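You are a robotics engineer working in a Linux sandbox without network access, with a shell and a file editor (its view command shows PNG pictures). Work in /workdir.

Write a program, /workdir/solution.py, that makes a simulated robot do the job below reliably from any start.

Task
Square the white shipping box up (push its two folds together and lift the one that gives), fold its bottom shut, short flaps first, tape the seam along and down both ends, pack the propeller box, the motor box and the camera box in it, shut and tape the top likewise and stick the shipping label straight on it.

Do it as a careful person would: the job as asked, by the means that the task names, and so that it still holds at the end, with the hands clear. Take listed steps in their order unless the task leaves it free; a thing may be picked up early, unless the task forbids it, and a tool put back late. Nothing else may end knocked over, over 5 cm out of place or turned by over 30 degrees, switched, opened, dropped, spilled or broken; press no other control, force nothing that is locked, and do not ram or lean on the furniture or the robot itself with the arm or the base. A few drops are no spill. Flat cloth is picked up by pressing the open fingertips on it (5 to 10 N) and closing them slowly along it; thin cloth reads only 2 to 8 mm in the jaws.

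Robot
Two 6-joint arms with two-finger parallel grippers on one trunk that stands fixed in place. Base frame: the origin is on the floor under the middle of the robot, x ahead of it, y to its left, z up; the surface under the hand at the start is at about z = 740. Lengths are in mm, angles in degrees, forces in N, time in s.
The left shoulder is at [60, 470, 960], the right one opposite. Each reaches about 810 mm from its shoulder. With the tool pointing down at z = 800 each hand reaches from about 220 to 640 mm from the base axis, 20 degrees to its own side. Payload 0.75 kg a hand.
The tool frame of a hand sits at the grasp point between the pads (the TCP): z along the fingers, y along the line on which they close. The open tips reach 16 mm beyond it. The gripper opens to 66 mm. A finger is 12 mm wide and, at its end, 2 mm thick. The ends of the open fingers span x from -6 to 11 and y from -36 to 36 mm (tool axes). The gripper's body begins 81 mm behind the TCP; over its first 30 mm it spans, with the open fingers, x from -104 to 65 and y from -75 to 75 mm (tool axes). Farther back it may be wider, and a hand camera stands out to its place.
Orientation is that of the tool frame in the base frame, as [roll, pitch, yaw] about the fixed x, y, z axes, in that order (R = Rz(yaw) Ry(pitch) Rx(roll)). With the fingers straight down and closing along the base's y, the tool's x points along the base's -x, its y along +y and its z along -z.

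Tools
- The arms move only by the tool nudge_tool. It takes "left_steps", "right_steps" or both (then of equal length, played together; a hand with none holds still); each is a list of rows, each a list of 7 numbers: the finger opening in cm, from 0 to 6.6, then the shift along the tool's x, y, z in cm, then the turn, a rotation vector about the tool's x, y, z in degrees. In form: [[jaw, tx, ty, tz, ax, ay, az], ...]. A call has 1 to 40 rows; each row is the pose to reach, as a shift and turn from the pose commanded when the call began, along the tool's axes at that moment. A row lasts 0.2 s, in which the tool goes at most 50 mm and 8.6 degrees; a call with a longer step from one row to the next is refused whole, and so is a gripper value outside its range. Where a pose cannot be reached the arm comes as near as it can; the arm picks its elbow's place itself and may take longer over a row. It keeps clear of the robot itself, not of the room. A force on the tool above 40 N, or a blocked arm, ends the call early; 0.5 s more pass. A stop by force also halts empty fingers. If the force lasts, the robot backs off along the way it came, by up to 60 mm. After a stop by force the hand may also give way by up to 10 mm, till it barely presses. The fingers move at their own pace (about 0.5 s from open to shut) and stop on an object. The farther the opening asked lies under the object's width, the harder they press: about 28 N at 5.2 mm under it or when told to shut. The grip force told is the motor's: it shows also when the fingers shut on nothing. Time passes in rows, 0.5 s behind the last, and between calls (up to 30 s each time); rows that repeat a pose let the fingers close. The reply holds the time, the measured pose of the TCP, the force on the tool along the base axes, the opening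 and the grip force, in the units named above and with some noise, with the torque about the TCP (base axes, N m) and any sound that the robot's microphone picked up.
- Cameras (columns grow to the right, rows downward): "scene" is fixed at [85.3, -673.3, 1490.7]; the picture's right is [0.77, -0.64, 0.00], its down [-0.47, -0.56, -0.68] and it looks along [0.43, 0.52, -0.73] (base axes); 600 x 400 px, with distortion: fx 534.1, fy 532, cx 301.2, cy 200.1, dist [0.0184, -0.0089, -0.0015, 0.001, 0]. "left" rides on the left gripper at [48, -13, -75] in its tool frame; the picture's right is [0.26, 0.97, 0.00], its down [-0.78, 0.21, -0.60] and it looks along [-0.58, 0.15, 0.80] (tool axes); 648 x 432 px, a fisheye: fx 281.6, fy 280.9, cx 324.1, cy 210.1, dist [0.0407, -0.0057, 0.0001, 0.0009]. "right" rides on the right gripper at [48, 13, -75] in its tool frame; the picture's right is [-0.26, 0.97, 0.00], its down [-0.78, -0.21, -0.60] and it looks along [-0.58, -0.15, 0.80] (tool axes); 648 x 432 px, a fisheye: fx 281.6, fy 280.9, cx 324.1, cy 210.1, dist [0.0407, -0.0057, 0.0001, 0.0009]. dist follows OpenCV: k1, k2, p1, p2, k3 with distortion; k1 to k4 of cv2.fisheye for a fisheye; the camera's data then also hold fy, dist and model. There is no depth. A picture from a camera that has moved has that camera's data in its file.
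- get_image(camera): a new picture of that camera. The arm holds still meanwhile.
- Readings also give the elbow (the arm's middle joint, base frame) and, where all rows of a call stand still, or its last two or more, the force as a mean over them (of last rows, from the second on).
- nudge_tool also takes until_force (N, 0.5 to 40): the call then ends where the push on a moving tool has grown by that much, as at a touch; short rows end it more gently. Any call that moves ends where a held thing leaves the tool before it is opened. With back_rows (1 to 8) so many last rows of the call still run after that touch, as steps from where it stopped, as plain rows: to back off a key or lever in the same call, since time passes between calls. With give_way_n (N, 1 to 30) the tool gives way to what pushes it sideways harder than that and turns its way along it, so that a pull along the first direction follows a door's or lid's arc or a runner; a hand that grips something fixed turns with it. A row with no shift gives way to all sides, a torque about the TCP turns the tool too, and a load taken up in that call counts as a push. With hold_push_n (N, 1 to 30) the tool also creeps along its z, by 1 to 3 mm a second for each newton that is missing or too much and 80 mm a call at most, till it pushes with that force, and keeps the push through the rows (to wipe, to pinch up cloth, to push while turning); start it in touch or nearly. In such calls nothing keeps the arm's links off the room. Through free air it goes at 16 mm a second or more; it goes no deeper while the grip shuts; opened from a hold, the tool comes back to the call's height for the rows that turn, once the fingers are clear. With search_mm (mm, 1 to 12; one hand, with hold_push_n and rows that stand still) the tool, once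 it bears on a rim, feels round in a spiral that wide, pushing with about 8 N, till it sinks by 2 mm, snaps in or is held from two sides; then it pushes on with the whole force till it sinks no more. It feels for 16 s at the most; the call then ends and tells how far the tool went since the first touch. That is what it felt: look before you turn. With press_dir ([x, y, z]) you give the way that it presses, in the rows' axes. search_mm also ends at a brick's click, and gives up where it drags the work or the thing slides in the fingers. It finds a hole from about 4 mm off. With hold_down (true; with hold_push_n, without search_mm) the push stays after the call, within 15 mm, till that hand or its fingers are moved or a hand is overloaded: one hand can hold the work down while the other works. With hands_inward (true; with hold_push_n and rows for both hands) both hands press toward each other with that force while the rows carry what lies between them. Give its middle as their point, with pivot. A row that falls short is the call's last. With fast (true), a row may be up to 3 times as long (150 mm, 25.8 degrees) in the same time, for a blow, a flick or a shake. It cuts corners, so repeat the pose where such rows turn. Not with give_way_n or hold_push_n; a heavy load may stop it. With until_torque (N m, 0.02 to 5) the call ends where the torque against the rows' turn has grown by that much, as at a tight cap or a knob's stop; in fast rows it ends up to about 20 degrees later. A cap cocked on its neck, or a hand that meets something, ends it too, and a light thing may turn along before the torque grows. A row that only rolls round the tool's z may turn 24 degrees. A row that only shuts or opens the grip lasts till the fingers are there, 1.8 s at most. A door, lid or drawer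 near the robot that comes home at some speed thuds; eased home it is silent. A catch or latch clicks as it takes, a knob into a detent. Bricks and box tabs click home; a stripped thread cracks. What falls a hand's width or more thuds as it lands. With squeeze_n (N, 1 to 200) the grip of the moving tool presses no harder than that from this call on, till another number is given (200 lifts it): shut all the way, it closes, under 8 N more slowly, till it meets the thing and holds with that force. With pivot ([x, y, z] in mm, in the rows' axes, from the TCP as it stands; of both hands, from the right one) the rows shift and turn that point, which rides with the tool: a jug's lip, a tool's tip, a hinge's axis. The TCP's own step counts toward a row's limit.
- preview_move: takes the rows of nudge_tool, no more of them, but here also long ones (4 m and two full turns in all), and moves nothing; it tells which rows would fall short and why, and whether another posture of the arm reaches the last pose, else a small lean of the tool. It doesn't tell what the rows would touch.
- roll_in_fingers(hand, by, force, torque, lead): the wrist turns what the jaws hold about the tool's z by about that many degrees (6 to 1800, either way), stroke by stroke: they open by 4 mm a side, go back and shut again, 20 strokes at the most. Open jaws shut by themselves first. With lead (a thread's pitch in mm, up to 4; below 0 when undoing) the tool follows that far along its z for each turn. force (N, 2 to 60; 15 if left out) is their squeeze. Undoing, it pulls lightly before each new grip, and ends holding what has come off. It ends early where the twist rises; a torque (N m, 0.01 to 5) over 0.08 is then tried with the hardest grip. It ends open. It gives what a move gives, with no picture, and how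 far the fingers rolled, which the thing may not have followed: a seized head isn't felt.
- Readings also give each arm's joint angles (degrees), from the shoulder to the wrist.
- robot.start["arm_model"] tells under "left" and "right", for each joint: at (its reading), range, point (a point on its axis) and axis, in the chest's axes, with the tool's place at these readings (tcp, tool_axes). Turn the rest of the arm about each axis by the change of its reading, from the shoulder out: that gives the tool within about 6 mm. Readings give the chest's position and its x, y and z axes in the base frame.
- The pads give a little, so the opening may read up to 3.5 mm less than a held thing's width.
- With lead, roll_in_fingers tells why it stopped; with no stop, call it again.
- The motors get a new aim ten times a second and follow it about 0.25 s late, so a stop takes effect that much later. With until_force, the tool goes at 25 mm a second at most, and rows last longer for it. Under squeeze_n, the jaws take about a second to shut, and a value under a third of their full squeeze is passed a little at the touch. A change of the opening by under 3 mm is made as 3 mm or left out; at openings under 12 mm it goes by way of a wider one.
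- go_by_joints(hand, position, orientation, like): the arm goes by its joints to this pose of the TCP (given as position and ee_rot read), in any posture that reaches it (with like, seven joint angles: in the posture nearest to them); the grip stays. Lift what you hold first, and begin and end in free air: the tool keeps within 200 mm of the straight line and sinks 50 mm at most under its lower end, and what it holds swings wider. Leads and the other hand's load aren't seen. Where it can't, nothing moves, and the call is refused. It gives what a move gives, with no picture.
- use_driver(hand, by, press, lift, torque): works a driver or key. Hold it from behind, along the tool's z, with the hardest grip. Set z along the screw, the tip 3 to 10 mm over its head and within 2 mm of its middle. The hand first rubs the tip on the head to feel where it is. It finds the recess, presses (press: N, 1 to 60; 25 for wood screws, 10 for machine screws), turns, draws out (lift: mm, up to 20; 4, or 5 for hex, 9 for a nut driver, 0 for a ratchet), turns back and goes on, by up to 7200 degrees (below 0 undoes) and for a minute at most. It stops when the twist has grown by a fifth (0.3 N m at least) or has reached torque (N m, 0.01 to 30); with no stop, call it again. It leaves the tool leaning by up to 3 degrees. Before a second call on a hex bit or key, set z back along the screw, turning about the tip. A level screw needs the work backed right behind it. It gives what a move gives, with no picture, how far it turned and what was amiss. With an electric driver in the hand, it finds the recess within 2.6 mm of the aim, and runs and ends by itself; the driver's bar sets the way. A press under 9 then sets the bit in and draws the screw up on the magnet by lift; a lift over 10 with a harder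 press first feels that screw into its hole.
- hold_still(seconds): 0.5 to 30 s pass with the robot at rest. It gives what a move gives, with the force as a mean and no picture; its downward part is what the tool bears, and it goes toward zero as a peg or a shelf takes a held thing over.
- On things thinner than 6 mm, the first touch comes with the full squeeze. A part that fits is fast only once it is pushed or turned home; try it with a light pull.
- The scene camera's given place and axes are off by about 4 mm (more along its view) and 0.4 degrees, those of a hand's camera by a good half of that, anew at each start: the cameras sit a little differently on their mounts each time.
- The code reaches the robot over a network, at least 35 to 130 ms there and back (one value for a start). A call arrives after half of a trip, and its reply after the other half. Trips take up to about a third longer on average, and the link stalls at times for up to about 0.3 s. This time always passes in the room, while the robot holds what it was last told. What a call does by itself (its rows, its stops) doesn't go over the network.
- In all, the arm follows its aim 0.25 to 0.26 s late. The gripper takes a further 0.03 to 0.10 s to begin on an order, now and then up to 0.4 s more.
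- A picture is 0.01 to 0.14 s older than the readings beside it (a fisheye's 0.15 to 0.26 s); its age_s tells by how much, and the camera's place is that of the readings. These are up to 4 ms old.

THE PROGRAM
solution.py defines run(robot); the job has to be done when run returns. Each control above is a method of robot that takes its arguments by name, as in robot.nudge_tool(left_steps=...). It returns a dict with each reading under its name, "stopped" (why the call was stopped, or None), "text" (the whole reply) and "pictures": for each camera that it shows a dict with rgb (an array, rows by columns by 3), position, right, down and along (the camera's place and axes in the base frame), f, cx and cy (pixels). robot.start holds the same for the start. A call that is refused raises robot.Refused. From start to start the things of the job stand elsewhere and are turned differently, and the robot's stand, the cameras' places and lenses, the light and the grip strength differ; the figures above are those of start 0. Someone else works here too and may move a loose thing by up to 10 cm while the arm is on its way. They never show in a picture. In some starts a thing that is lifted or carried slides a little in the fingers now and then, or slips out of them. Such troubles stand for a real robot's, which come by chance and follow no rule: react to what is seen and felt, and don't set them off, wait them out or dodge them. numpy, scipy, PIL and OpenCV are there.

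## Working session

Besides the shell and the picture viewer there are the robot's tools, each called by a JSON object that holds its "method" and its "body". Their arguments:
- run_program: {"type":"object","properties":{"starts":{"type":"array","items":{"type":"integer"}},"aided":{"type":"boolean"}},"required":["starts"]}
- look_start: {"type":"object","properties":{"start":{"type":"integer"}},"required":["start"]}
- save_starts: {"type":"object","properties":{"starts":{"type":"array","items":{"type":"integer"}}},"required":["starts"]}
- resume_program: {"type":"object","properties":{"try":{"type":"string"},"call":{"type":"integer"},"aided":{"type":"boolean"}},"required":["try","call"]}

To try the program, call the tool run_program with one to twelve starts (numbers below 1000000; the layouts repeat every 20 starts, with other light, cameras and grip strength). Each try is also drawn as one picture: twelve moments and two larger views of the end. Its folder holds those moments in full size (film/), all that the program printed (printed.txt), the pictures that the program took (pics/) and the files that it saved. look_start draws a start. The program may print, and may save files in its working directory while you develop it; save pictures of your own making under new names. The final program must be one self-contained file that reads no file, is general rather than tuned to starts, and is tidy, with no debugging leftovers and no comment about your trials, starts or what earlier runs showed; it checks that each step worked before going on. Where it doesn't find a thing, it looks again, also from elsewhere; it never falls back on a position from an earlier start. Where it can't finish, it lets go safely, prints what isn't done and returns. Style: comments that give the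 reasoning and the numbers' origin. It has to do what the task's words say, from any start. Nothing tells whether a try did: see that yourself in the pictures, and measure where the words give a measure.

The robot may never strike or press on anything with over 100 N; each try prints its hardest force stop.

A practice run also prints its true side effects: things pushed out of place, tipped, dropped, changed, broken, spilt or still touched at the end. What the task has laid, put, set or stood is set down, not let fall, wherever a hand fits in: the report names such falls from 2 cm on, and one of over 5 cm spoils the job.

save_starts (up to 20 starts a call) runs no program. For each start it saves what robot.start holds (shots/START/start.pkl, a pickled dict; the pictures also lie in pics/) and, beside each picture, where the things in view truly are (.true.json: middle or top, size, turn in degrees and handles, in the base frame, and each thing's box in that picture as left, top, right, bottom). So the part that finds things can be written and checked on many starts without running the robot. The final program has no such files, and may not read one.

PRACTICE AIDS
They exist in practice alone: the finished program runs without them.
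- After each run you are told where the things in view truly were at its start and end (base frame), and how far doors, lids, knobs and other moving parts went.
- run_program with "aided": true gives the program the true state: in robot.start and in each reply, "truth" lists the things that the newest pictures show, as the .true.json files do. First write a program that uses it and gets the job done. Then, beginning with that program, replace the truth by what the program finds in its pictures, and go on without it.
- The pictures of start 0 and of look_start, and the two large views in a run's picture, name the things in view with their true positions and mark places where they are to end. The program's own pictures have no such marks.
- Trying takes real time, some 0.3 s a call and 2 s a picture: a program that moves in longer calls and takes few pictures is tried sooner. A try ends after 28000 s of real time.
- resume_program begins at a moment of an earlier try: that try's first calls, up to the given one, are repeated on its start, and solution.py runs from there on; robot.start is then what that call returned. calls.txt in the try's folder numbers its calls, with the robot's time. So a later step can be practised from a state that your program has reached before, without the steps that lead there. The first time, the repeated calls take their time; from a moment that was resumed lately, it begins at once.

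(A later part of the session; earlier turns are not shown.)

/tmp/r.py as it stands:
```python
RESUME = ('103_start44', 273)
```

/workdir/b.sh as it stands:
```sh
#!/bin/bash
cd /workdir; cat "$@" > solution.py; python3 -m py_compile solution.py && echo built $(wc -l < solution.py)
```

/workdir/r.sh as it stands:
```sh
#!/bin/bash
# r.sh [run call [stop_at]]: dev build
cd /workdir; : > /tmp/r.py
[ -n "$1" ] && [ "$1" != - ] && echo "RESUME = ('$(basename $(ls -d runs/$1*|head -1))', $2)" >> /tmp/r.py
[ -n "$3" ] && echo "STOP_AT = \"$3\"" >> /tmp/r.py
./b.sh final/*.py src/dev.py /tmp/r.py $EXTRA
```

```bash
cd /workdir && cat final/8plan.py; cat src/dev.py; ls runs/114_start47; grep -n -i "force on the tool passed\|stopped" runs/114_start47/calls.txt | head -30; head -5 runs/114_start47/calls.txt
```

```text
# ---------------------------------------------------------------------------------------------------------------
# Planning. The arms reach little, so each stage of the work has its own place, found by rehearsing it there.
# An order is (space, action, arguments...); the space holds what the action must not touch.

AMPLE, FAIR, SCANT = 16.0, 8.0, -4.0    # room that ends a search; that needs no better place; that will do at a pinch

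# The ways in which an action can be done, the plainest first.
WAYS = {
    slide: [((along, *left), right) for along in (0, -45, 45, -90) for left in ((36, -90, 90), (24, -90, 90), (40, -60, 0), (40, -30, 0))
            for right in ((0, 0, 1), (0, 0, -1), (0, -12, 1), (45, 0, 1))],
    stand_up: [(1,), (-1,)],
    carry: [(slants,) for slants in itertools.product((0, 20, -20), repeat=2)],
    crease: [(slants,) for slants in itertools.product((12, 22, 2), repeat=2)],
    fold: [(swings,) for swings in itertools.product((35, 50, 20), repeat=2)],
    topple: list(itertools.product((15, 40, -10), (0, 180, 90, 270))),
    heave: [(along, facing, slant, drag) for along in (-120, -80) for drag in (0, 100, 200) for slant in (0, 25, -25) for facing in (-1, 1)],
    tape: list(itertools.product((66,), (0, 25, -25))),
    flip: list(itertools.product((50, 40), (-30, -45, -15))),
    shove: list(itertools.product((0, 90), (50, 40), (-30, -45, 0))),
    flare: [(slants,) for slants in itertools.product((12, 24, 0), repeat=2)],
    stick: [(0,), (-30,), (30,)],
}


class Planner(Looker):
    def __init__(self, robot):
        super().__init__(robot)
        self.handling, self.scant = self.box, SCANT

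    def best(self, need, space, action, *arguments):
        """The rehearsal of an order's roomiest way, or None if no way has more room than `need`."""
        best = None
        for way in WAYS.get(action, [()]):
            rehearsal = self.rehearse(space, need, action, *arguments, *way)
            if rehearsal.room > need:
                best, need = rehearsal, rehearsal.room + 2
                best.way = way
                if need > AMPLE:
                    break
        return best

    def room(self, need, orders):
        """The least room that the orders have, or `need` if they have no more than that."""
        least = AMPLE
        for order in orders:
            best = self.best(need, *order)
            if not best:
                return need
            least = min(least, best.room)
        return least

    def do(self, action, thing, *arguments, touching=()):
        best = self.best(self.scant, self.space([thing, *touching]), action, thing, *arguments)
        if not best:
            raise NoRoom(f"no room to {action.__name__.replace('_', ' ')} the {thing.name}")
        action(self, thing, *arguments, *best.way)

    def take(self, thing, *how):
        self.handling = thing
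        self.do(pick, thing, *how)

    def lay(self, thing, place):
        """A thing that has turned in the fingers may have to be laid down farther from the robot."""
        order = put, thing, thing.holder.hand, inv(thing.in_hand)
        places = (shifted(place, x * X) for x in (0, 30, 60, 90))
        self.do(*order, next((T for T in places if self.best(self.scant, self.space(), *order, T)), place))
        self.handling = self.box

    def cleared(self):
        """The space that the box would have if the wares were out of its way."""
        return self.space([self.box, *self.wares])

    def room_for(self, work, box, need=-99):
        """The room of the orders that `work` gives for this box. A corner may stand out over the table's edge a little."""
        support = self.inside_mat(box.footing()) + 62
        return min(support, self.room(need, work(box))) if support > need else need

    def site(self, work, model, around, transport, *details):
        """A copy of `model` at the place where `work` has most room and to which `transport` can bring the box.

        A coarse grid is searched from `around` outward, then the best place is improved by random steps.
        """
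        space, box = self.cleared(), self.box
        start = self.best(self.scant, space, transport, box, None, *details)
        if not start:
            return None
        # Getting there need be no roomier than setting out.
        allowance = 2 + max(0, AMPLE - start.room)
        best, most, scale = model.at(*around), -60, vec(3, 3, 1)

        def places():
            grid = vec(*itertools.product(range(-6, 7), range(-5, 6), range(-3, 4))) * 9 * scale
            yield from around + grid[np.linalg.norm(grid / scale, axis=1).argsort()]
            for reach in np.geomspace(8, 1.5, 250):
                yield best.where.value[:3] + reach * scale * self.chance.normal(size=3)

        for place in places():
            there = model.at(*place)
            room = self.room_for(work, there, most + 0.5)
            way = room > most + 0.5 and self.best(most + 0.5 - allowance, space, transport, box, there, *details)
            if way:
                best, most, passable = there, min(room, way.room + allowance), way.room > self.scant
                if most >= AMPLE:
                    break
        return best if most > self.scant and passable else None

    def grasps(self, space, need, ware, hand="left", slants=(22,), offs=(None,), skews=(0,)):
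        """The ways (hand, grasp, skew) to pick up the ware with more room than `need`, the roomiest and plainest first."""
        turns = range(0, 360, 90 if ware.size[0] == ware.width else 180)
        ways = [(hand, ware_grasp(ware, turn, slant, off), skew) for skew in skews for off in offs for slant in slants for turn in turns]
        rooms = [min(self.rehearse(space, need, pick, ware, *way).room, AMPLE) for way in ways]
        return [ways[k] for k in np.argsort(np.negative(rooms), kind="stable") if rooms[k] > need]

    def any_grasps(self, space, ware):
        """A few ways for each hand. Odd grasps are taken only where plain ones have little room."""
        end = (ware.size[0] - 46) / 2
        odd = (0, 22, 40, -20, 55), (0, end, -end)
        for need, variety in (FAIR, ((0, 22, 40), (0,))), (FAIR, odd), (self.scant, (*odd, (0, 20, -20))):
            yield [way for hand in HANDS for way in self.grasps(space, need, ware, hand, *variety)[:3]]

    def clear(self, orders, box):
        """Parks the wares that lie in the way of the orders, or that could not be picked up once the box is like `box`."""
        swept = np.vstack([balls for order in orders for balls in self.best(-np.inf, *order).swept])
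        for _ in range(2 * len(self.wares)):
            if not any(self.park(ware, swept, box) for ware in self.wares if not ware.packed):
                return

    def park(self, ware, swept, box):
        """Moves the ware, if need be, to a place on the far left from which it can be packed. Tells whether it did."""
        now, then = self.space([ware]), self.space([ware, self.box], [box])
        low = swept[swept[:, 2] - swept[:, 3] < TABLE + 60]

        def merit(x, y, *_):
            clearance = (np.hypot(low[:, 0] - x, low[:, 1] - y) - low[:, 3]).min(initial=999) - ware.size[0] / 2
            return min(clearance, AMPLE) + 0.2 * y

        packable = self.grasps(then, 0, ware)
        if packable and Space(ware.blocks()).gap(swept) > FAIR:
            return False
        least = merit(*ware.where.value) + 10 if packable else -np.inf
        spots = [spot for spot in itertools.product(range(230, 520, 20), range(-60, 440, 20)) if self.inside_mat([spot]) > 20]
        spots = sorted((spot for spot in spots if merit(*spot) > least), key=lambda spot: -merit(*spot))
        for ways in self.any_grasps(now, ware):
            for spot, turn in itertools.product(spots if ways else [], range(0, 360, 45)):
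                there = ware.at(*spot, turn)
                if self.inside_mat(there.solids()[0][0]) < 0 or now.gap(moved(there.frame(), ware.own_balls)) < 26:
                    continue
                for way in ways:
                    if self.rehearse(now, AMPLE, put, ware, *way[:2], there.frame()).room > AMPLE and self.grasps(then, FAIR, there):
                        self.take(ware, *way)
                        self.lay(ware, there.frame())
                        return True
        return False


# ---- development only
import pickle, time, traceback
np.set_printoptions(precision=1, suppress=True, linewidth=220)
_out = open('out.txt', 'w'); _print = print
def log(*a): _print(*a, file=_out, flush=True)
MAX_H = 7; _h = []
def print(*a):
    _print(str(a[0])[:110]); log('PRINT', *a); _h.append(1)
    if len(_h) >= MAX_H and 'While' in a[0]: raise SystemExit
RESUME = None; VERB = False
TRUE = {'shipping box': 'white shipping box', 'tape gun': 'blue tape gun'}
class Count:
    def __init__(s, r): s.r = r; s.start = r.start; s.n = 0; s.Refused = r.Refused; s.truth = {}; s.heard = []; s.t = 0
    def __getattr__(s, k):
        f = getattr(s.r, k)
        def g(**kw):
            s.n += 1
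            try: r = f(**kw)
            except s.Refused as e: log('  call', s.n, k, 'REFUSED', str(e)[:150]); raise
            s.t = r.get('t', s.t)
            if k == 'get_image':
                for x in r.get('truth') or []: s.truth[x['name']] = dict(x, n=s.n)
                return r
            extra = [l for l in r.get('text', '').split('\n') if l and not l.startswith(('t:', 'left_', 'right_', 'chest', 'left joints', 'right joints', 'stopped in')) and 'stops so far' not in l]
            s.heard += ['%d:%s' % (s.n, l[7:30]) for l in extra if l.startswith('heard')]; extra = [l for l in extra if not l.startswith('heard')]
            if r.get('stopped') or extra: log('  call', s.n, 'STOP', (r.get('stopped') or '')[:100], [e[:120] for e in extra])
            return r
        return g
class Pick(pickle.Pickler):
    def persistent_id(s, o):
        if isinstance(o, Count): return 'robot'
        if isinstance(o, type) and globals().get(o.__name__) is o: return o.__name__
class Unpick(pickle.Unpickler):
    def persistent_load(s, k): return None if k == 'robot' else globals()[k]
_share = share
def share(shots, points, colour, outward=None):
    v = _share(shots, points, colour, outward)
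    if colour == MAT or v < 0.9: log('    share', colour, len(points), '%.2f' % v)
    return v
class Dev(Job):
    def views(s, targets, *a):
        shots = super().views(targets, *a)
        if a:
            rim = s.box.rim()
            log('    tape', *[''.join('.+#'[int(2.99 * _share(shots, apply(rim, [(x, side * 113.5, z) for x in (-9, 0, 9)]), TAPE, side * rim[:3, 1]))] for z in range(-2, -75, -5)) for side in (-1, 1)],
                ''.join('.+#'[int(2.99 * _share(shots, apply(rim, [(x, y, CARD) for x in (-9, 9)]), TAPE, Z))] for y in range(-108, 109, 6)),
                'facing', *['%.2f' % (unit(x.frames()[0][:3, 3] - t) @ rim[:3, 1]) for x, t in zip(shots[1:], targets)])
        return shots
    def n(s): return s.robot.n
    def shoot(s, camera):
        shot = super().shoot(camera); shot.n = s.n(); shot.camera = camera
        s.__dict__.setdefault('cams', {})[s.n()] = (camera, shot.frames()[0], np.vstack([true_balls(a, a.q, a.opening) for a in s.arms.values()])); return shot
    def tell(s, thing):
        tr = s.robot.truth; fresh = lambda k: tr[k] if k in tr and tr[k]['n'] > s.n() - 4 else None
        if thing is s.box:
            a = ' '.join(''.join(w[0] for w in k.replace('white shipping ', '').split()[1:3]).upper() + '=%.0f' % v['now'] for k, v in sorted(tr.items()) if 'now' in v and fresh(k) and abs(v['now']) > 3)
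            t = fresh('white shipping box'); off = ''
            if t:
                W = [T @ [CARD / 2, 0, 0, 1] for T in thing.frames()[6::3]]
                d = min((w[:3] - t['centre'] for w in W), key=np.linalg.norm); off = 'off %s yaw %s tilt %s' % (d, t.get('yaw'), t.get('tilt'))
            return '%s %s fl %s met %.2f | %s %s' % (thing.stance, thing.where.value, thing.flaps.value.round(), thing.met, off, a)
        t = fresh(next((k for k in tr if thing.name in k and (thing.name != 'label' or k.endswith('label'))), ''))
        T = thing.frame()
        return '%s %s %s %.1f met %.2f | %s' % (thing.name, thing.stance if thing.stances and thing.stance != list(thing.stances)[0] else '', T[:3, 3], heading(T[:, 0]), thing.met, 'off %s yaw %s tilt %s' % (T[:3, 3] - t['centre'], t.get('yaw'), t.get('tilt')) if t else '')
    def look(s, thing, *g):
        shots = super().look(thing, *g)
        log('  ', s.n(), 'look', s.tell(thing)); s.dump(); return shots
    def arrive(s, thing, **poses):
        super().arrive(thing, **poses)
        if thing is not s.box and VERB: log('  ', s.n(), 'arrive', s.tell(thing))
    def hold(s, hand, thing, grasp):
        r = super().hold(hand, thing, grasp); D = inv(grasp) @ r
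        if VERB or thing.met < 0.5 or (np.array(gap(grasp, r)) > [5, 5]).any(): log('  ', s.n(), 'hold', s.tell(thing), 'moved', D[:3, 3], logr(D[:3, :3]))
        return r
    def do(s, action, thing, *args, touching=()):
        b = s.best(-200, s.space([thing, *touching]), action, thing, *args); n = s.n()
        log(' ', n, action.__name__, thing.name[:6], *(['room %.0f' % b.room, b.way] if b else ['NO ROOM']), *[a.where.value for a in args if isinstance(a, Box)])
        if b and b.room < 4: why(s, s.space([thing, *touching]), action, thing, *args, *b.way, top=2, print=lambda *a: log('     ', *a))
        try: super().do(action, thing, *args, touching=touching)
        finally:
            if s.robot.heard: log('    heard', ' '.join(s.robot.heard)); s.robot.heard = []
    def dump(s): pickle.dump(s.__dict__.get('cams'), open('cams.pkl', 'wb'))
    def attempt(s, name, act):
        with open('state%d.pkl' % s.n(), 'wb') as f: Pick(f).dump(s.__dict__)
        log('STEP', s.n(), name, 't=%.0f cpu=%.0f' % (s.robot.t, time.process_time()))
        if name == STOP_AT: raise SystemExit
        return super().attempt(name, act)
    def take_over(s, *hands):
        if not (RESUME and s.n() == RESUME[1]): super().take_over(*hands)
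    def work(s):
        if RESUME: s.gun_home = s.home
        super().work()
    def survey(s):
        if RESUME: return
        super().survey()
        log('  survey', *['%.2f' % t.met for t in s.things[:6]], s.box.where.value, *[s.arms[h].errors.value[:6] for h in HANDS])
STOP_AT = None
exec(open('/workdir/tools/why.py').read())
def run(robot):
    if not RESUME: pickle.dump({k: v if k != 'pictures' else {c: {a: b for a, b in p.items() if a != 'rgb'} for c, p in v.items()} for k, v in robot.start.items()}, open('start.pkl', 'wb'))
    job = Dev.__new__(Dev) if RESUME else Dev(Count(robot))
    if RESUME:
        d = Unpick(open('/workdir/runs/%s/state%d.pkl' % RESUME, 'rb')).load(); d['robot'] = Count(robot); job.__dict__.update(dict(sounds=[], scant=SCANT, doubted=None), **d); job.robot.n = RESUME[1]
        for a in job.arms.values(): a.jaw_sent = a.jaw
        Dev.home = job.gun_home; upgrade(job)
    try: job.run()
    except SystemExit: pass
    except Exception: log(traceback.format_exc())
    job.dump(); log('END', job.n(), 't=%.0f cpu=%.0f' % (job.robot.t, time.process_time()))
def upgrade(job):
    for t in [job.gun, job.gun_home]:
        if t.stance is None: t.rest('plate')
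    for w in job.wares:
        if w.stance is None: w.__dict__.update({k: v for k, v in Ware(w.name, tuple(int(x) for x in w.size), w.shapes[0][1], w.slot).__dict__.items() if k in ('colour', 'stances', 'stance')})
calls.txt
film
film.png
pics
printed.txt
solution.py
1 0.8 s go_by_joints
2 1.6 s go_by_joints
3 4.8 s nudge_tool
4 8.0 s nudge_tool
5 10.8 s nudge_tool
```

```bash
cd /workdir && cat final/3plan.py | sed -n 1,290p; cat src/watch.py; cat tools/lg.sh
```

```text
# ---------------------------------------------------------------------------------------------------------------
# Keeping clear. Things are blocks, the arms and what they hold are balls (x, y, z, radius).


def block(centre, size, R=None):
    return pose(centre, R), np.asarray(size, float) / 2


def moved(T, balls):
    return np.column_stack([apply(T, balls[:, :3]), balls[:, 3]])


def fill(blocks):
    """Balls that fill the blocks."""
    balls = []
    for T, half in blocks:
        r = half.min()
        spots = [np.linspace(r - h, h - r, int(np.ceil((h - r) / max(r, 19))) + 1) for h in half]
        balls += [[*apply(T, p), 1.15 * r] for p in itertools.product(*spots)]
    return np.array(balls)


class Space:
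    def __init__(self, blocks):
        back = np.array([inv(T)[:3] for T, _ in blocks])
        self.axes, self.origins = back[:, :, :3].reshape(-1, 3), back[:, :, 3].reshape(-1, 1)
        self.halves = np.array([half for _, half in blocks]).reshape(-1, 1)

    def gap(self, balls):
        """Least distance of the balls from the blocks; below zero where they overlap."""
        out = (np.abs(self.axes @ balls[:, :3].T + self.origins) - self.halves).reshape(-1, 3, len(balls))
        distance = np.sqrt((np.maximum(out, 0) ** 2).sum(axis=1)) + np.minimum(out.max(axis=1), 0)
        return (distance - balls[:, 3]).min()


# The robot's plate, which overhangs the table, and the mast on it; and the feet of the arms.
BODY = Space([block([-115, 0, 783], [600, 1400, 100]), block([-260, 0, 1300], [150, 200, 1000])])
FEET = Space([block(SHOULDER[h] - 50 * Z, [150, 150, 200]) for h in HANDS])
# In tool axes: the jaws' rail, their motor, the camera, the counterweight on the other side, the wrist; one finger.
HAND_BALLS = np.array([(0, y, -89, 24) for y in range(-56, 57, 28)] + [
    (-13, 0, -122, 35), (55, 13, -82, 18), (55, -13, -82, 18), (-50, 0, -120, 25), (-97, -22, -118, 30),
    (-97, 22, -118, 30), (-5, 0, -165, 38), (0, 0, -205, 38)], float)
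FINGER_BALLS = np.array([(3, 2, 11, 5), (2, 5, -2, 9), (1, 9, -22, 16), (0, 13, -48, 25)], float)
LINK_RADIUS, LINK_BALLS, REACH = 36.0, 11, 603.0


def arm_balls(hand, q, opening, load=None):
    """Balls on upper arm and forearm, then on the hand's body, then on the fingers and on the load (in tool axes)."""
    T, points, _ = chain(hand, q)
    along = np.linspace(0, 1, 7)[:, None]
    links = np.vstack([points[1] + along[2:] * (points[2] - points[1]), points[2] + along[1:] * (points[3] - points[2])])
    finger = FINGER_BALLS + [0, opening / 2, 0, 0]
    local = np.vstack([HAND_BALLS, finger, finger * [1, -1, 1, 1]] + ([] if load is None else [load]))
    return np.vstack([np.column_stack([links, np.full(LINK_BALLS, LINK_RADIUS)]), moved(T, local)])


def true_balls(arm, q, opening, load=None):
    return moved(arm.foot(), arm_balls(arm.hand, q + arm.errors.value[:6], opening, load))


def apart(ours, theirs):
    return (np.linalg.norm(ours[:, None, :3] - theirs[:, :3], axis=2) - ours[:, 3:] - theirs[:, 3]).min()


def body_gap(arm, q, opening, balls):
    """The robot keeps clear of its body by its readings, so that has to hold both as read and in truth."""
    true = min(BODY.gap(balls), FEET.gap(balls[LINK_BALLS:]))
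    return min(true, BODY.gap(arm_balls(arm.hand, q, opening))) if true < 50 else true


class Cramped(Exception):
    """A rehearsed action has too little room."""


class Rehearsal:
    """Takes the same orders as the real bot but moves nothing: it finds the least room (mm) that an action would have."""

    def __init__(self, arms, space, need):
        self.arms, self.space, self.need, self.room = arms, space, need, np.inf
        self.jaw, self.load = {h: OPEN for h in HANDS}, {h: None for h in HANDS}
        self.at, self.q, self.balls, self.swept = {}, {}, {}, []

    def limit(self, room):
        self.room = min(self.room, room)
        if self.room <= self.need:
            raise Cramped

    def travel(self, **poses):
        for h, T in poses.items():
            arm = self.arms[h]
            q = arm.joints_at(T)
            stretch = REACH - np.linalg.norm(T[:3, 3] - HAND * T[:3, 2] - SHOULDER[h])
            # A degree of a joint's range counts as 3 mm; the elbow's lower end is taken care of by the stretch.
            # A nearly straight wrist is to be avoided, but it still works.
            self.limit(min(stretch, 3 * (Q_MAX - q).min(), 3 * np.delete(q - Q_MIN, [2, 4]).min(), np.interp(q[4], [0, 8, 108], [-7, 0, 300])))
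            balls = true_balls(arm, q, self.jaw[h], self.load[h])
            body = balls[:LINK_BALLS + len(HAND_BALLS)]
            # The balls stand out beyond the parts by some 5 mm, and fingers and load may well touch the table.
            self.limit(5 + min(self.space.gap(balls), body_gap(arm, q, self.jaw[h], balls), (body[:, 2] - body[:, 3]).min() - TABLE + 10))
            self.at[h], self.q[h], self.balls[h] = T, q, balls
            self.swept.append(balls)
        if len(self.balls) == 2:
            self.limit(10 + apart(*self.balls.values()))

    def arrive(self, thing, **poses):
        self.travel(**poses)

    def pose(self, hand):
        return self.at[hand]

    def move(self, step=None, turn=None, push=None, wait=None, **poses):
        paths = as_lists(poses)
        if self.at.keys() >= paths.keys():
            paths = subdivide(self.at, paths, 50, 25)
        count = len(next(iter(paths.values())))
        for k in range(count):
            now, before = {h: path[k] for h, path in paths.items()}, dict(self.q)
            if k == count - 1 or any(h not in self.at or max(np.array(gap(self.at[h], T)) / [25, 15]) > 1 for h, T in now.items()):
                self.travel(**now)
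                # A wrist that whirls round passes its singularity or the end of its range.
                self.limit(min(90 - np.abs(self.q[h] - before.get(h, self.q[h])).max() for h in now))

    def jaws(self, **openings):
        self.jaw.update(openings)

    grip = jaws

    def hold(self, hand, thing, grasp):
        grasp = inv(thing.in_hand) if thing.holder else grasp
        self.load[hand] = moved(inv(grasp), thing.own_balls)
        return grasp

    bear = hold

    def release(self, hand):
        self.load[hand] = None

    def sweep(self, balls):
        """Takes in the room that the moving box needs. Flat, it passes under the robot's plate."""
        self.limit(min(self.space.gap(balls), BODY.gap(np.vstack([balls[balls[:, 2] > TABLE + 25], [500, 0, 0, 0]]))))
        self.swept.append(balls + [0, 0, 0, 8])

    def settle(self, *hands, tolerance=None):
        pass

    def listen(self):
        pass

    def heard(self, sound):
        return True


class Mover(Bot):
    """Adds free travel that keeps clear of the things, of the robot's body and of the other arm."""

    def __init__(self, robot):
        super().__init__(robot)
        self.things, self.fixed = [], []
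        self.chance = np.random.default_rng(0)

    def space(self, without=(), also=()):
        things = [thing for thing in self.things if thing not in without and not thing.holder]
        return Space(self.fixed + [b for thing in [*things, *also] for b in thing.blocks()])

    def pose(self, hand):
        return self.arms[hand].pose

    def load(self, hand):
        held = self.arms[hand].held
        return moved(held.in_hand, held.own_balls) if held else None

    def balls(self, hand):
        arm = self.arms[hand]
        return true_balls(arm, arm.q, arm.opening, self.load(hand))

    def bear(self, hand, thing, grasp):
        arm = self.arms[hand]
        if arm.opening < thing.width - 8:
            raise Hindered(f"the {thing.name} is not in the fingers")
        if not thing.holder:
            thing.taken_by(arm, inv(grasp))

    def release(self, hand):
        self.arms[hand].held.set_free()

    def sweep(self, balls):
        """Only a rehearsal needs to know."""

    def rehearse(self, space, need, action, *arguments):
        """Rehearses an action, and breaks off where it has no more room than `need`."""
        rehearsal = Rehearsal(self.arms, space, need)
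        try:
            action(rehearsal, *arguments)
        except Cramped:
            pass
        return rehearsal

    def route(self, hand, goal, margin=22.0):
        """Waypoints in joint space. Near its ends a route need be no clearer than the ends are; in a strait the margin shrinks."""
        arm, space, load = self.arms[hand], self.space(), self.load(hand)
        start, opening, theirs = arm.q, arm.opening, self.balls(other(hand))
        weights = vec(1, 1, 0.8, 0.35, 0.4, 0.25)

        def length(dq):
            return np.abs(dq * weights).sum(axis=-1)

        def lever(q):
            """With this lever (mm) the load's weight would turn it between the pads."""
            if not arm.held:
                return 0
            return abs(np.cross(apply(arm.held.in_hand, arm.held.middle) - [3.5, 0, 6], fk(hand, q)[2, :3])[1])

        # The weakest grip just bears the tape gun on a lever of 45 mm; what turns there also creeps out of the fingers.
        longest = max(32, lever(start), lever(goal)) + 1

        def gaps(q):
            balls = true_balls(arm, q, opening, load)
            return vec(space.gap(balls), (balls[:, 2] - balls[:, 3]).min() - TABLE, body_gap(arm, q, opening, balls),
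                       apart(balls, theirs) - 12, 99 * (lever(q) < longest))

        ends = [(q, gaps(q) - 1.5) for q in (start, goal)]

        def free(a, b):
            n = int(length(b - a) / 2) + 1
            for k in sorted(range(1, n + 1), key=lambda k: k * 0.618 % 1):
                q = a + (b - a) * k / n
                if (gaps(q) < np.minimum(margin, np.min([there + 1.2 * length(q - end) for end, there in ends], axis=0))).any():
                    return False
            return True

        def link(a, b):
            """A free way from a to b, or None. If it can, a load goes straight: swung high, it would fall far should it slip."""
            line = [ik(hand, blend(fk(hand, a), fk(hand, b), s)) for s in np.linspace(0, 1, int(length(b - a) / 15) + 2)[1:-1]]
            line = [a, *line, b]
            smooth = all((Q_MIN < q).all() and (q < Q_MAX).all() for q in line[1:-1]) and np.abs(np.diff(line, axis=0)).max() < 60
            return next((way for way in [line] * bool(arm.held and smooth) + [[a, b]] if all(map(free, way, way[1:]))), None)

        path = link(start, goal)
        if path:
            return path
        # Two trees grow toward each other from both ends (RRT-Connect); then the path is cut short.
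        low = np.maximum(np.minimum(start, goal) - vec(30, 45, 45, 40, 40, 25), Q_MIN)
        high = np.minimum(np.maximum(start, goal) + vec(30, 15, 45, 40, 40, 25), Q_MAX)
        trees = [[[start]], [[goal]]]
        for count in range(1500):
            grow, meet = trees[count % 2], trees[1 - count % 2]
            sample = self.chance.uniform(low, high)
            near = grow[length(np.array([branch[-1] for branch in grow]) - sample).argmin()]
            new = near[-1] + min(1, self.chance.uniform(3, 40) / length(near[-1] - sample)) * (sample - near[-1])
            if not free(near[-1], new):
                continue
            grow.append(near + [new])
            mate = meet[length(np.array([branch[-1] for branch in meet]) - new).argmin()]
            if free(new, mate[-1]):
                path = (grow[-1] + mate[::-1])[::-1 if count % 2 else 1]
                for _ in range(60 if arm.held else 30):
                    i, j = sorted(self.chance.choice(len(path) - 1, 2, replace=False))
                    cut = link(*(path[k] + self.chance.uniform() * (path[k + 1] - path[k]) for k in (i, j)))
                    path = path[:i + 1] + cut + path[j + 1:] if cut else path
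                return path
        if margin > 10:
            return self.route(hand, goal, margin - 7)
        raise Hindered(f"no free way for the {hand} arm")

    def travel(self, **poses):
        """Takes the hands to these poses, first the one that the other would not stand in the way of.

        Jaws that are to close do so beforehand, those that are to open afterwards.
        """
        openings = {h: self.arms[h].jaw for h in poses}
        self.grip(**{h: min(opening, self.arms[h].jaw_sent) for h, opening in openings.items()})
        goals = {h: self.arms[h].joints_at(T) for h, T in poses.items()}
        order = sorted(poses, key=lambda h: -apart(true_balls(self.arms[h], goals[h], OPEN, self.load(h)), self.balls(other(h))))
        for h in order:
            arm, path = self.arms[h], self.route(h, goals[h])
            fine = [a + (b - a) * s for a, b in zip(path, path[1:]) for s in np.linspace(0, 1, int(2 * np.abs(b - a).max()) + 2)[1:]]
            step, turn = (25, 5) if arm.held else (40, 7.5)
            rows = [arm.q]
            for q, after in zip(fine, fine[1:]):
                far, turned = gap(fk(h, rows[-1]), fk(h, after))
                if far > step or turned > turn or np.abs(after - rows[-1]).max() > 9:
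                    rows.append(q)
            arm.trim = np.zeros(6)
            self.follow({h: rows[1:] + [goals[h]]})
        self.grip(**openings)


# dev: after every move within the watched actions, take pictures and log the truth of the box
WATCH, CAMS_ = (), ('scene', 'left', 'right')
_do, _move = Dev.do, Dev.move
def do_(s, action, thing, *a, **k):
    s.watching = action.__name__ in WATCH
    try: _do(s, action, thing, *a, **k)
    finally: s.watching = False
def move_(s, **k):
    r = _move(s, **k)
    if getattr(s, 'watching', False):
        n = s.n()
        for c in CAMS_: s.shoot(c)
        t = s.robot.truth.get(WATCH_THING); 
        log('    w', n, *['%s %s d%s' % (h[0], s.arms[h].pose[:3, 3].round(), (s.arms[h].pose - s.arms[h].goal)[:3, 3].round()) for h in HANDS if h in k], {k: t.get(k) for k in ('centre', 'yaw', 'tilt')} if t and t['n'] > n else '')
    return r
WATCH_THING = 'white shipping box'
Dev.do, Dev.move = do_, move_
#!/bin/bash
# lg.sh run_start from to : compact log between call numbers
f=$(ls -d /workdir/runs/$1* | head -1)/out.txt
sed -E 's/ +/ /g; s/\(the readings are.*//; s/; the commanded pose.*//; s/ (BB|FB|LB|RB|BW|RW)=[0-9]+//g; s/ t=[0-9]+//; s/the force on the tool passed its limit//' $f | awk -v a=${2:-0} -v b=${3:-9999} '{ if ($1 ~ /^[0-9]+$/) n=$1; else if ($1=="STEP"||$1=="call") n=$2; if ($2 ~ /^(left|right)$/) n=m; m=n; if (n+0>=a && n+0<=b) print }' | cut -c1-${W:-170}
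```

```bash
cd /workdir && EXTRA="" ./r.sh - 0 "stand the box bottom up"; cat /tmp/r.py
```

```text
built 2540
STOP_AT = "stand the box bottom up"
```

{"method": "run_program", "body": {"starts": [47], "aided": true}}

```text
start 47: the program ran to its end; ended at 471 s after 266 calls; force stops 15, the hardest at 45 N; side effects: none; picture: runs/115_start47/film.png
truly, at the start (base frame, mm): white shipping box middle [454.0, -161.0, 742.0], turned -95.0 degrees; propeller box middle [427.0, 211.0, 755.0], turned 77.0 degrees; white shipping box inside top [410.0, -158.0, 818.0], turned -95.0 degrees; motor box middle [344.0, 76.0, 760.0], turned 71.0 degrees; camera box middle [475.0, 31.0, 757.0], turned 91.0 degrees; shipping label middle [573.0, 65.0, 815.0], turned -77.0 degrees; white shipping box back bottom flap middle [354.0, -304.0, 751.0], turned to 0.0 degrees (shut 90.0, open 0.0); white shipping box back wall middle [442.0, -311.0, 751.0], turned to 178.0 degrees (shut 90.0, open 0.0); white shipping box front bottom flap middle [366.0, -154.0, 742.0], turned to 0.0 degrees (shut 90.0, open 0.0); white shipping box left bottom flap middle [372.0, -120.0, 748.0], turned to 0.0 degrees (shut 90.0, open 0.0); white shipping box left wall middle [457.0, -126.0, 748.0], turned to 2.0 degrees (shut 90.0, open 0.0); white shipping box back top flap middle [531.0, -318.0, 751.0], turned to 0.0 degrees (shut 90.0, open 0.0); white shipping box front top flap middle [543.0, -169.0, 742.0], turned to 0.0 degrees (shut 90.0, open 0.0); white shipping box left top flap middle [542.0, -133.0, 748.0], turned to 0.0 degrees (shut 90.0, open 0.0); label feeder middle [599.0, 70.0, 777.0], turned -77.0 degrees
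truly, at the end (base frame, mm): white shipping box middle [442.0, -147.0, 742.0], turned -86.0 degrees; propeller box middle [427.0, 211.0, 755.0], turned 77.0 degrees; white shipping box inside top [397.0, -151.0, 818.0], turned -86.0 degrees; motor box middle [344.0, 76.0, 760.0], turned 71.0 degrees; camera box middle [314.0, 259.0, 757.0], turned -91.0 degrees; shipping label middle [574.0, 65.0, 815.0], turned -77.0 degrees; white shipping box back top flap middle [539.0, -262.0, 833.0], turned to 0.0 degrees (shut 90.0, open 0.0); white shipping box back wall middle [450.0, -269.0, 833.0], turned to 144.2 degrees (shut 90.0, open 0.0); white shipping box right top flap middle [538.0, -313.0, 786.0], turned to -0.0 degrees (shut 90.0, open 0.0); white shipping box right wall middle [454.0, -319.0, 786.0], turned to 35.8 degrees (shut 90.0, open 0.0); white shipping box left wall middle [438.0, -97.0, 789.0], turned to 35.8 degrees (shut 90.0, open 0.0); white shipping box left bottom flap middle [353.0, -103.0, 789.0], turned to 0.0 degrees (shut 90.0, open 0.0); white shipping box back bottom flap middle [362.0, -275.0, 833.0], turned to 0.0 degrees (shut 90.0, open 0.0); white shipping box right bottom flap middle [369.0, -325.0, 786.0], turned to -0.0 degrees (shut 90.0, open 0.0); white shipping box left top flap middle [523.0, -91.0, 789.0], turned to 0.0 degrees (shut 90.0, open 0.0); label feeder middle [599.0, 70.0, 777.0], turned -77.0 degrees
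truly, parts that move: white shipping box back bottom flap turns from 90 (shut) to 0 (open) degrees: 0 at the start, 0 to 0 on the way, 0 at the end; white shipping box back wall turns from 90 (shut) to 0 (open) degrees: 178 at the start, 87.3 to 178 on the way, 144.2 at the end; white shipping box front bottom flap turns from 90 (shut) to 0 (open) degrees: 0 at the start, 0 to 0.5 on the way, 0.5 at the end; white shipping box left bottom flap turns from 90 (shut) to 0 (open) degrees: 0 at the start, 0 to 0 on the way, 0 at the end; white shipping box left wall turns from 90 (shut) to 0 (open) degrees: 2 at the start, 2 to 92.7 on the way, 35.8 at the end; white shipping box back top flap turns from 90 (shut) to 0 (open) degrees: 0 at the start, 0 to 0 on the way, 0 at the end; white shipping box front top flap turns from 90 (shut) to 0 (open) degrees: 0 at the start, 0 to 0 on the way, 0 at the end; white shipping box left top flap turns from 90 (shut) to 0 (open) degrees: 0 at the start, 0 to 0 on the way, 0 at the end
While trying to open the flat box: stopped in row 9 (left hand): the force on the tool passed its limit at 40 
While trying to open the flat box: stopped in row 9 (left hand): the force on the tool passed its limit at 40 
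While trying to open the flat box: a hand met something.
While trying to open the flat box: stopped in row 9 (left hand): the force on the tool passed its limit at 40 
While trying to open the flat box: stopped in row 9 (left hand): the force on the tool passed its limit at 40
```

```bash
cd /workdir && W=170 tools/lg.sh 115_start47
```

```text
 survey 0.86 0.90 0.83 0.83 0.76 0.83 [ 452.1 -160.3 -4.6 2.2] [-0.1 0.3 -0.5 0.7 1.1 -1.9] [ 0.3 0.5 0.3 -1. -0.9 -0.9]
STEP 51 lay the tape gun ready cpu=11
 51 pick tape g room 84 ()
 64 put tape g room 62 ()
 80 look tape gun [ 435.9 -698.1 769. ] 10.8 met 0.67 | off [-2.1 0.9 0. ] yaw 10.0 tilt 0
STEP 80 open the flat box cpu=12
 80 pick camera room -3 ()
 pick room -3
 -3 left things [473. 20. 771.] 27 [501. 74. 799.]
 30 left table [473. 20. 771.]
 call 86 STOP stopped in row 6 (left hand):  at 40 N 
 call 88 STOP stopped in row 5 (left hand):  at 40 N 
 call 90 STOP stopped in row 9 (left hand):  at 40 N 
PRINT While trying to open the flat box: stopped in row 9 (left hand):  at 40 N 
 97 look lying [ 451.3 -160.6 -4.3 2.3] fl [0. 0. 0. 0.] met 0.84 | off [-2.7 0.4 -0.2] yaw -95.0 tilt 0
 102 look camera box [472.2 31.2 757. ] -88.3 met 0.76 | off [-2.8 0.2 0. ] yaw 91.0 tilt 0
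STEP 102 open the flat box cpu=14
 102 pick camera room -2 ()
 pick room -2
 -2 left things [473. 19. 771.] 27 [501. 73. 799.]
 30 left table [473. 19. 771.]
 call 108 STOP stopped in row 6 (left hand):  at 40 N 
 call 110 STOP stopped in row 5 (left hand):  at 40 N 
 call 112 STOP stopped in row 9 (left hand):  at 40 N 
PRINT While trying to open the flat box: stopped in row 9 (left hand):  at 40 N 
 119 look lying [ 451.4 -160.7 -4.3 2.3] fl [0. 0. 0. 0.] met 0.83 | off [-2.6 0.3 -0.2] yaw -95.0 tilt 0
 124 look camera box [472.2 31.3 757. ] -88.4 met 0.79 | off [-2.8 0.3 0. ] yaw 91.0 tilt 0
STEP 124 open the flat box cpu=16
 124 pick camera room -2 ()
 pick room -2
 -2 left things [472. 19. 771.] 27 [501. 73. 799.]
 30 left table [472. 19. 771.]
 call 130 STOP stopped in row 6 (left hand):  at 44 N 
 call 132 STOP stopped in row 5 (left hand):  at 40 N 
 call 135 STOP stopped in row 1 (left hand):  at 40 N 
PRINT While trying to open the flat box: a hand met something.
 142 look lying [ 451.4 -160.5 -4.3 2.3] fl [0. 0. 0. 0.] met 0.83 | off [-2.6 0.5 -0.2] yaw -95.0 tilt 0
 147 look camera box [472.3 31.5 757. ] -88.3 met 0.79 | off [-2.7 0.5 0. ] yaw 91.0 tilt 0
STEP 147 open the flat box cpu=18
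 147 pick camera room -2 ()
 pick room -2
 -2 left things [473. 20. 771.] 27 [501. 73. 799.]
 30 left table [473. 20. 771.]
 call 158 STOP stopped in row 6 (left hand):  at 45 N 
 call 160 STOP stopped in row 5 (left hand):  at 40 N 
 call 162 STOP stopped in row 9 (left hand):  at 40 N 
PRINT While trying to open the flat box: stopped in row 9 (left hand):  at 40 N 
 169 look lying [ 451.4 -160.5 -4.3 2.3] fl [0. 0. 0. 0.] met 0.82 | off [-2.6 0.5 -0.2] yaw -95.0 tilt 0
 174 look camera box [472.3 31.3 757. ] -88.2 met 0.76 | off [-2.7 0.3 0. ] yaw 91.0 tilt 0
STEP 174 open the flat box cpu=20
 174 pick camera room -2 ()
 pick room -2
 -2 left things [473. 19. 771.] 27 [501. 73. 799.]
 30 left table [473. 19. 771.]
 call 181 STOP stopped in row 6 (left hand):  at 40 N 
 call 183 STOP stopped in row 5 (left hand):  at 40 N 
 call 185 STOP stopped in row 9 (left hand):  at 40 N 
PRINT While trying to open the flat box: stopped in row 9 (left hand):  at 40 N 
 192 look lying [ 451.6 -161. -4.3 2.4] fl [0. 0. 0. 0.] met 0.83 | off [-2.4 0. -0.2] yaw -95.0 tilt 0
 197 look camera box [472.3 31.3 757. ] -88.5 met 0.75 | off [-2.7 0.3 0. ] yaw 91.0 tilt 0
STEP 197 open the flat box cpu=22
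 197 pick camera room -2 ()
 pick room -2
 -2 left things [473. 19. 771.] 27 [501. 73. 799.]
 30 left table [473. 19. 771.]
 212 put camera room 29 ()
 222 slide shippi room 20 ((0, 40, -30, 0), (0, 0, 1)) [ 424.6 -161. 4.7 2.4]
 244 look lying [ 438.7 -148.6 4.3 2.3] fl [0. 0. 0. 0.] met 0.86 | off [-3.3 1.4 -0.2] yaw -86.0 tilt 0
 244 open_up shippi room 13 ()
 266 look lying [ 439.2 -144.9 4. 36.8] fl [0. 0. 0. 0.] met 0.78 | off [-2.8 2.1 -0.2] yaw -86.0 tilt 0 LW=36
STEP 266 stand the box bottom up cpu=27
END 266 cpu=27
```

```bash
cd /workdir && cat tools/off.py | head -60; sed -n 78,92p runs/115_start47/calls.txt; ls runs/115_start47/pics | head -80 | tr '\n' ' '
```

```text
"""offline view of a run: J=load(run,state); shot(n); draw(shots,things)"""
import sys,pickle,glob,json,os
from PIL import Image,ImageDraw
for f in sorted(glob.glob('/workdir/final/[1-9]*.py')): exec(compile(open(f).read(),f,'exec'))
np.set_printoptions(suppress=True,linewidth=200,precision=1)
class Unpick(pickle.Unpickler):
    def persistent_load(s,k): return None if k=='robot' else globals()[k]
def load(run,n):
    global RUN,CAMS
    RUN=glob.glob('/workdir/runs/%s*'%run)[0];CAMS=pickle.load(open(RUN+'/cams.pkl','rb'))
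    J=Job.__new__(Job);J.scant=SCANT;J.doubted=None;J.__dict__.update(Unpick(open(RUN+'/state%d.pkl'%n,'rb')).load());upgrade(J);return J
def shot(n):
    cam,T,*B=CAMS[n];P=sorted((p for p in glob.glob(RUN+'/pics/*.png') if '/000_' not in p),key=lambda p:int(p.split('/')[-1].split('_')[0]));f=P[sorted(CAMS).index(n)-len(CAMS)][:-4];assert f.endswith(cam),(f,cam);pic=json.load(open(f+'.json'));pic['rgb']=np.array(Image.open(f+'.png').convert('RGB'))
    pic.setdefault('model','pinhole')
    s=Shot(pic,lambda:T,[],B[0] if B else np.array([[0,0,-9000,1.]]));s.n=n;return s
PAL=np.array([(0,110,0),(255,255,255),(255,255,0),(255,0,0),(0,0,255),(255,140,0),(90,90,90),(0,0,0),(140,80,20)],np.uint8)
def draw(shots,things,others=(),kinds=True,cols=None,reach=3,out='/workdir/v/m.png',crop=None):
    rows=[]
    for s in shots:
        im=s.rgb.copy();pts=[]
        for t,(solid,P,N,off) in edge_matches(s,things,others,reach).items():
            for p,o in zip(s.pixels(P),off):
                if np.isfinite(p).all(): cv2.circle(im,(int(round(p[0])),int(round(p[1]))),1,(0,255,255) if abs(o)<1.5 else (255,0,255),-1);pts.append(p)
        ims=[im]+([PAL[s.kind]] if kinds else [])
        if crop and pts:
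            c=np.clip(np.mean(pts,axis=0),crop/2,np.array(im.shape[1::-1])-crop/2).astype(int);ims=[i[c[1]-crop//2:c[1]+crop//2,c[0]-crop//2:c[0]+crop//2] for i in ims]
        else: ims=[np.pad(i,((0,432-i.shape[0]),(0,648-i.shape[1]),(0,0))) for i in ims]
        ims[0]=cv2.putText(np.ascontiguousarray(ims[0]),str(s.n),(3,14),0,0.5,(255,255,0));rows.append(np.hstack(ims))
    cols=cols or 1;rows+=[rows[0]*0]*(-len(rows)%cols)
    Image.fromarray(np.vstack([np.hstack(rows[k:k+cols]) for k in range(0,len(rows),cols)])).save(out)
exec(open('/workdir/tools/why.py').read())
def upgrade(job):
    for t in [job.gun, job.gun_home]:
        if t.stance is None: t.rest('plate')
    for w in job.wares:
        if w.stance is None: w.__dict__.update({k: v for k, v in Ware(w.name, tuple(int(x) for x in w.size), w.shapes[0][1], w.slot).__dict__.items() if k in ('colour', 'stances', 'stance')})
78 136.7 s get_image
79 136.8 s get_image
80 136.9 s get_image
81 141.7 s nudge_tool
82 145.5 s nudge_tool
83 145.7 s get_image
84 145.8 s get_image
85 147.5 s nudge_tool
86 149.2 s nudge_tool
87 149.9 s go_by_joints
88 151.6 s nudge_tool
89 152.3 s go_by_joints
90 154.9 s nudge_tool
91 155.7 s go_by_joints
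92 158.5 s nudge_tool
000_left.json 000_left.png 000_right.json 000_right.png 000_scene.json 000_scene.png 007_left.json 007_left.png 009_left.json 009_left.png 012_left.json 012_left.png 014_left.json 014_left.png 017_left.json 017_left.png 019_left.json 019_left.png 022_left.json 022_left.png 025_left.json 025_left.png 027_left.json 027_left.png 030_left.json 030_left.png 032_left.json 032_left.png 036_right.json 036_right.png 039_right.json 039_right.png 041_right.json 041_right.png 044_right.json 044_right.png 046_right.json 046_right.png 049_right.json 049_right.png 051_right.json 051_right.png 054_right.json 054_right.png 056_right.json 056_right.png 059_right.json 059_right.png 061_right.json 061_right.png 064_scene.json 064_scene.png 069_right.json 069_right.png 070_scene.json 070_scene.png 078_right.json 078_right.png 080_right.json 080_right.png 083_right.json 083_right.png 096_scene.json 096_scene.png 097_left.json 097_left.png 098_right.json 098_right.png 102_left.json 102_left.png 103_scene.json 103_scene.png 116_scene.json 116_scene.png 117_left.json 117_left.png 118_right.json 118_right.png 122_scene.json 122_scene.png 
```

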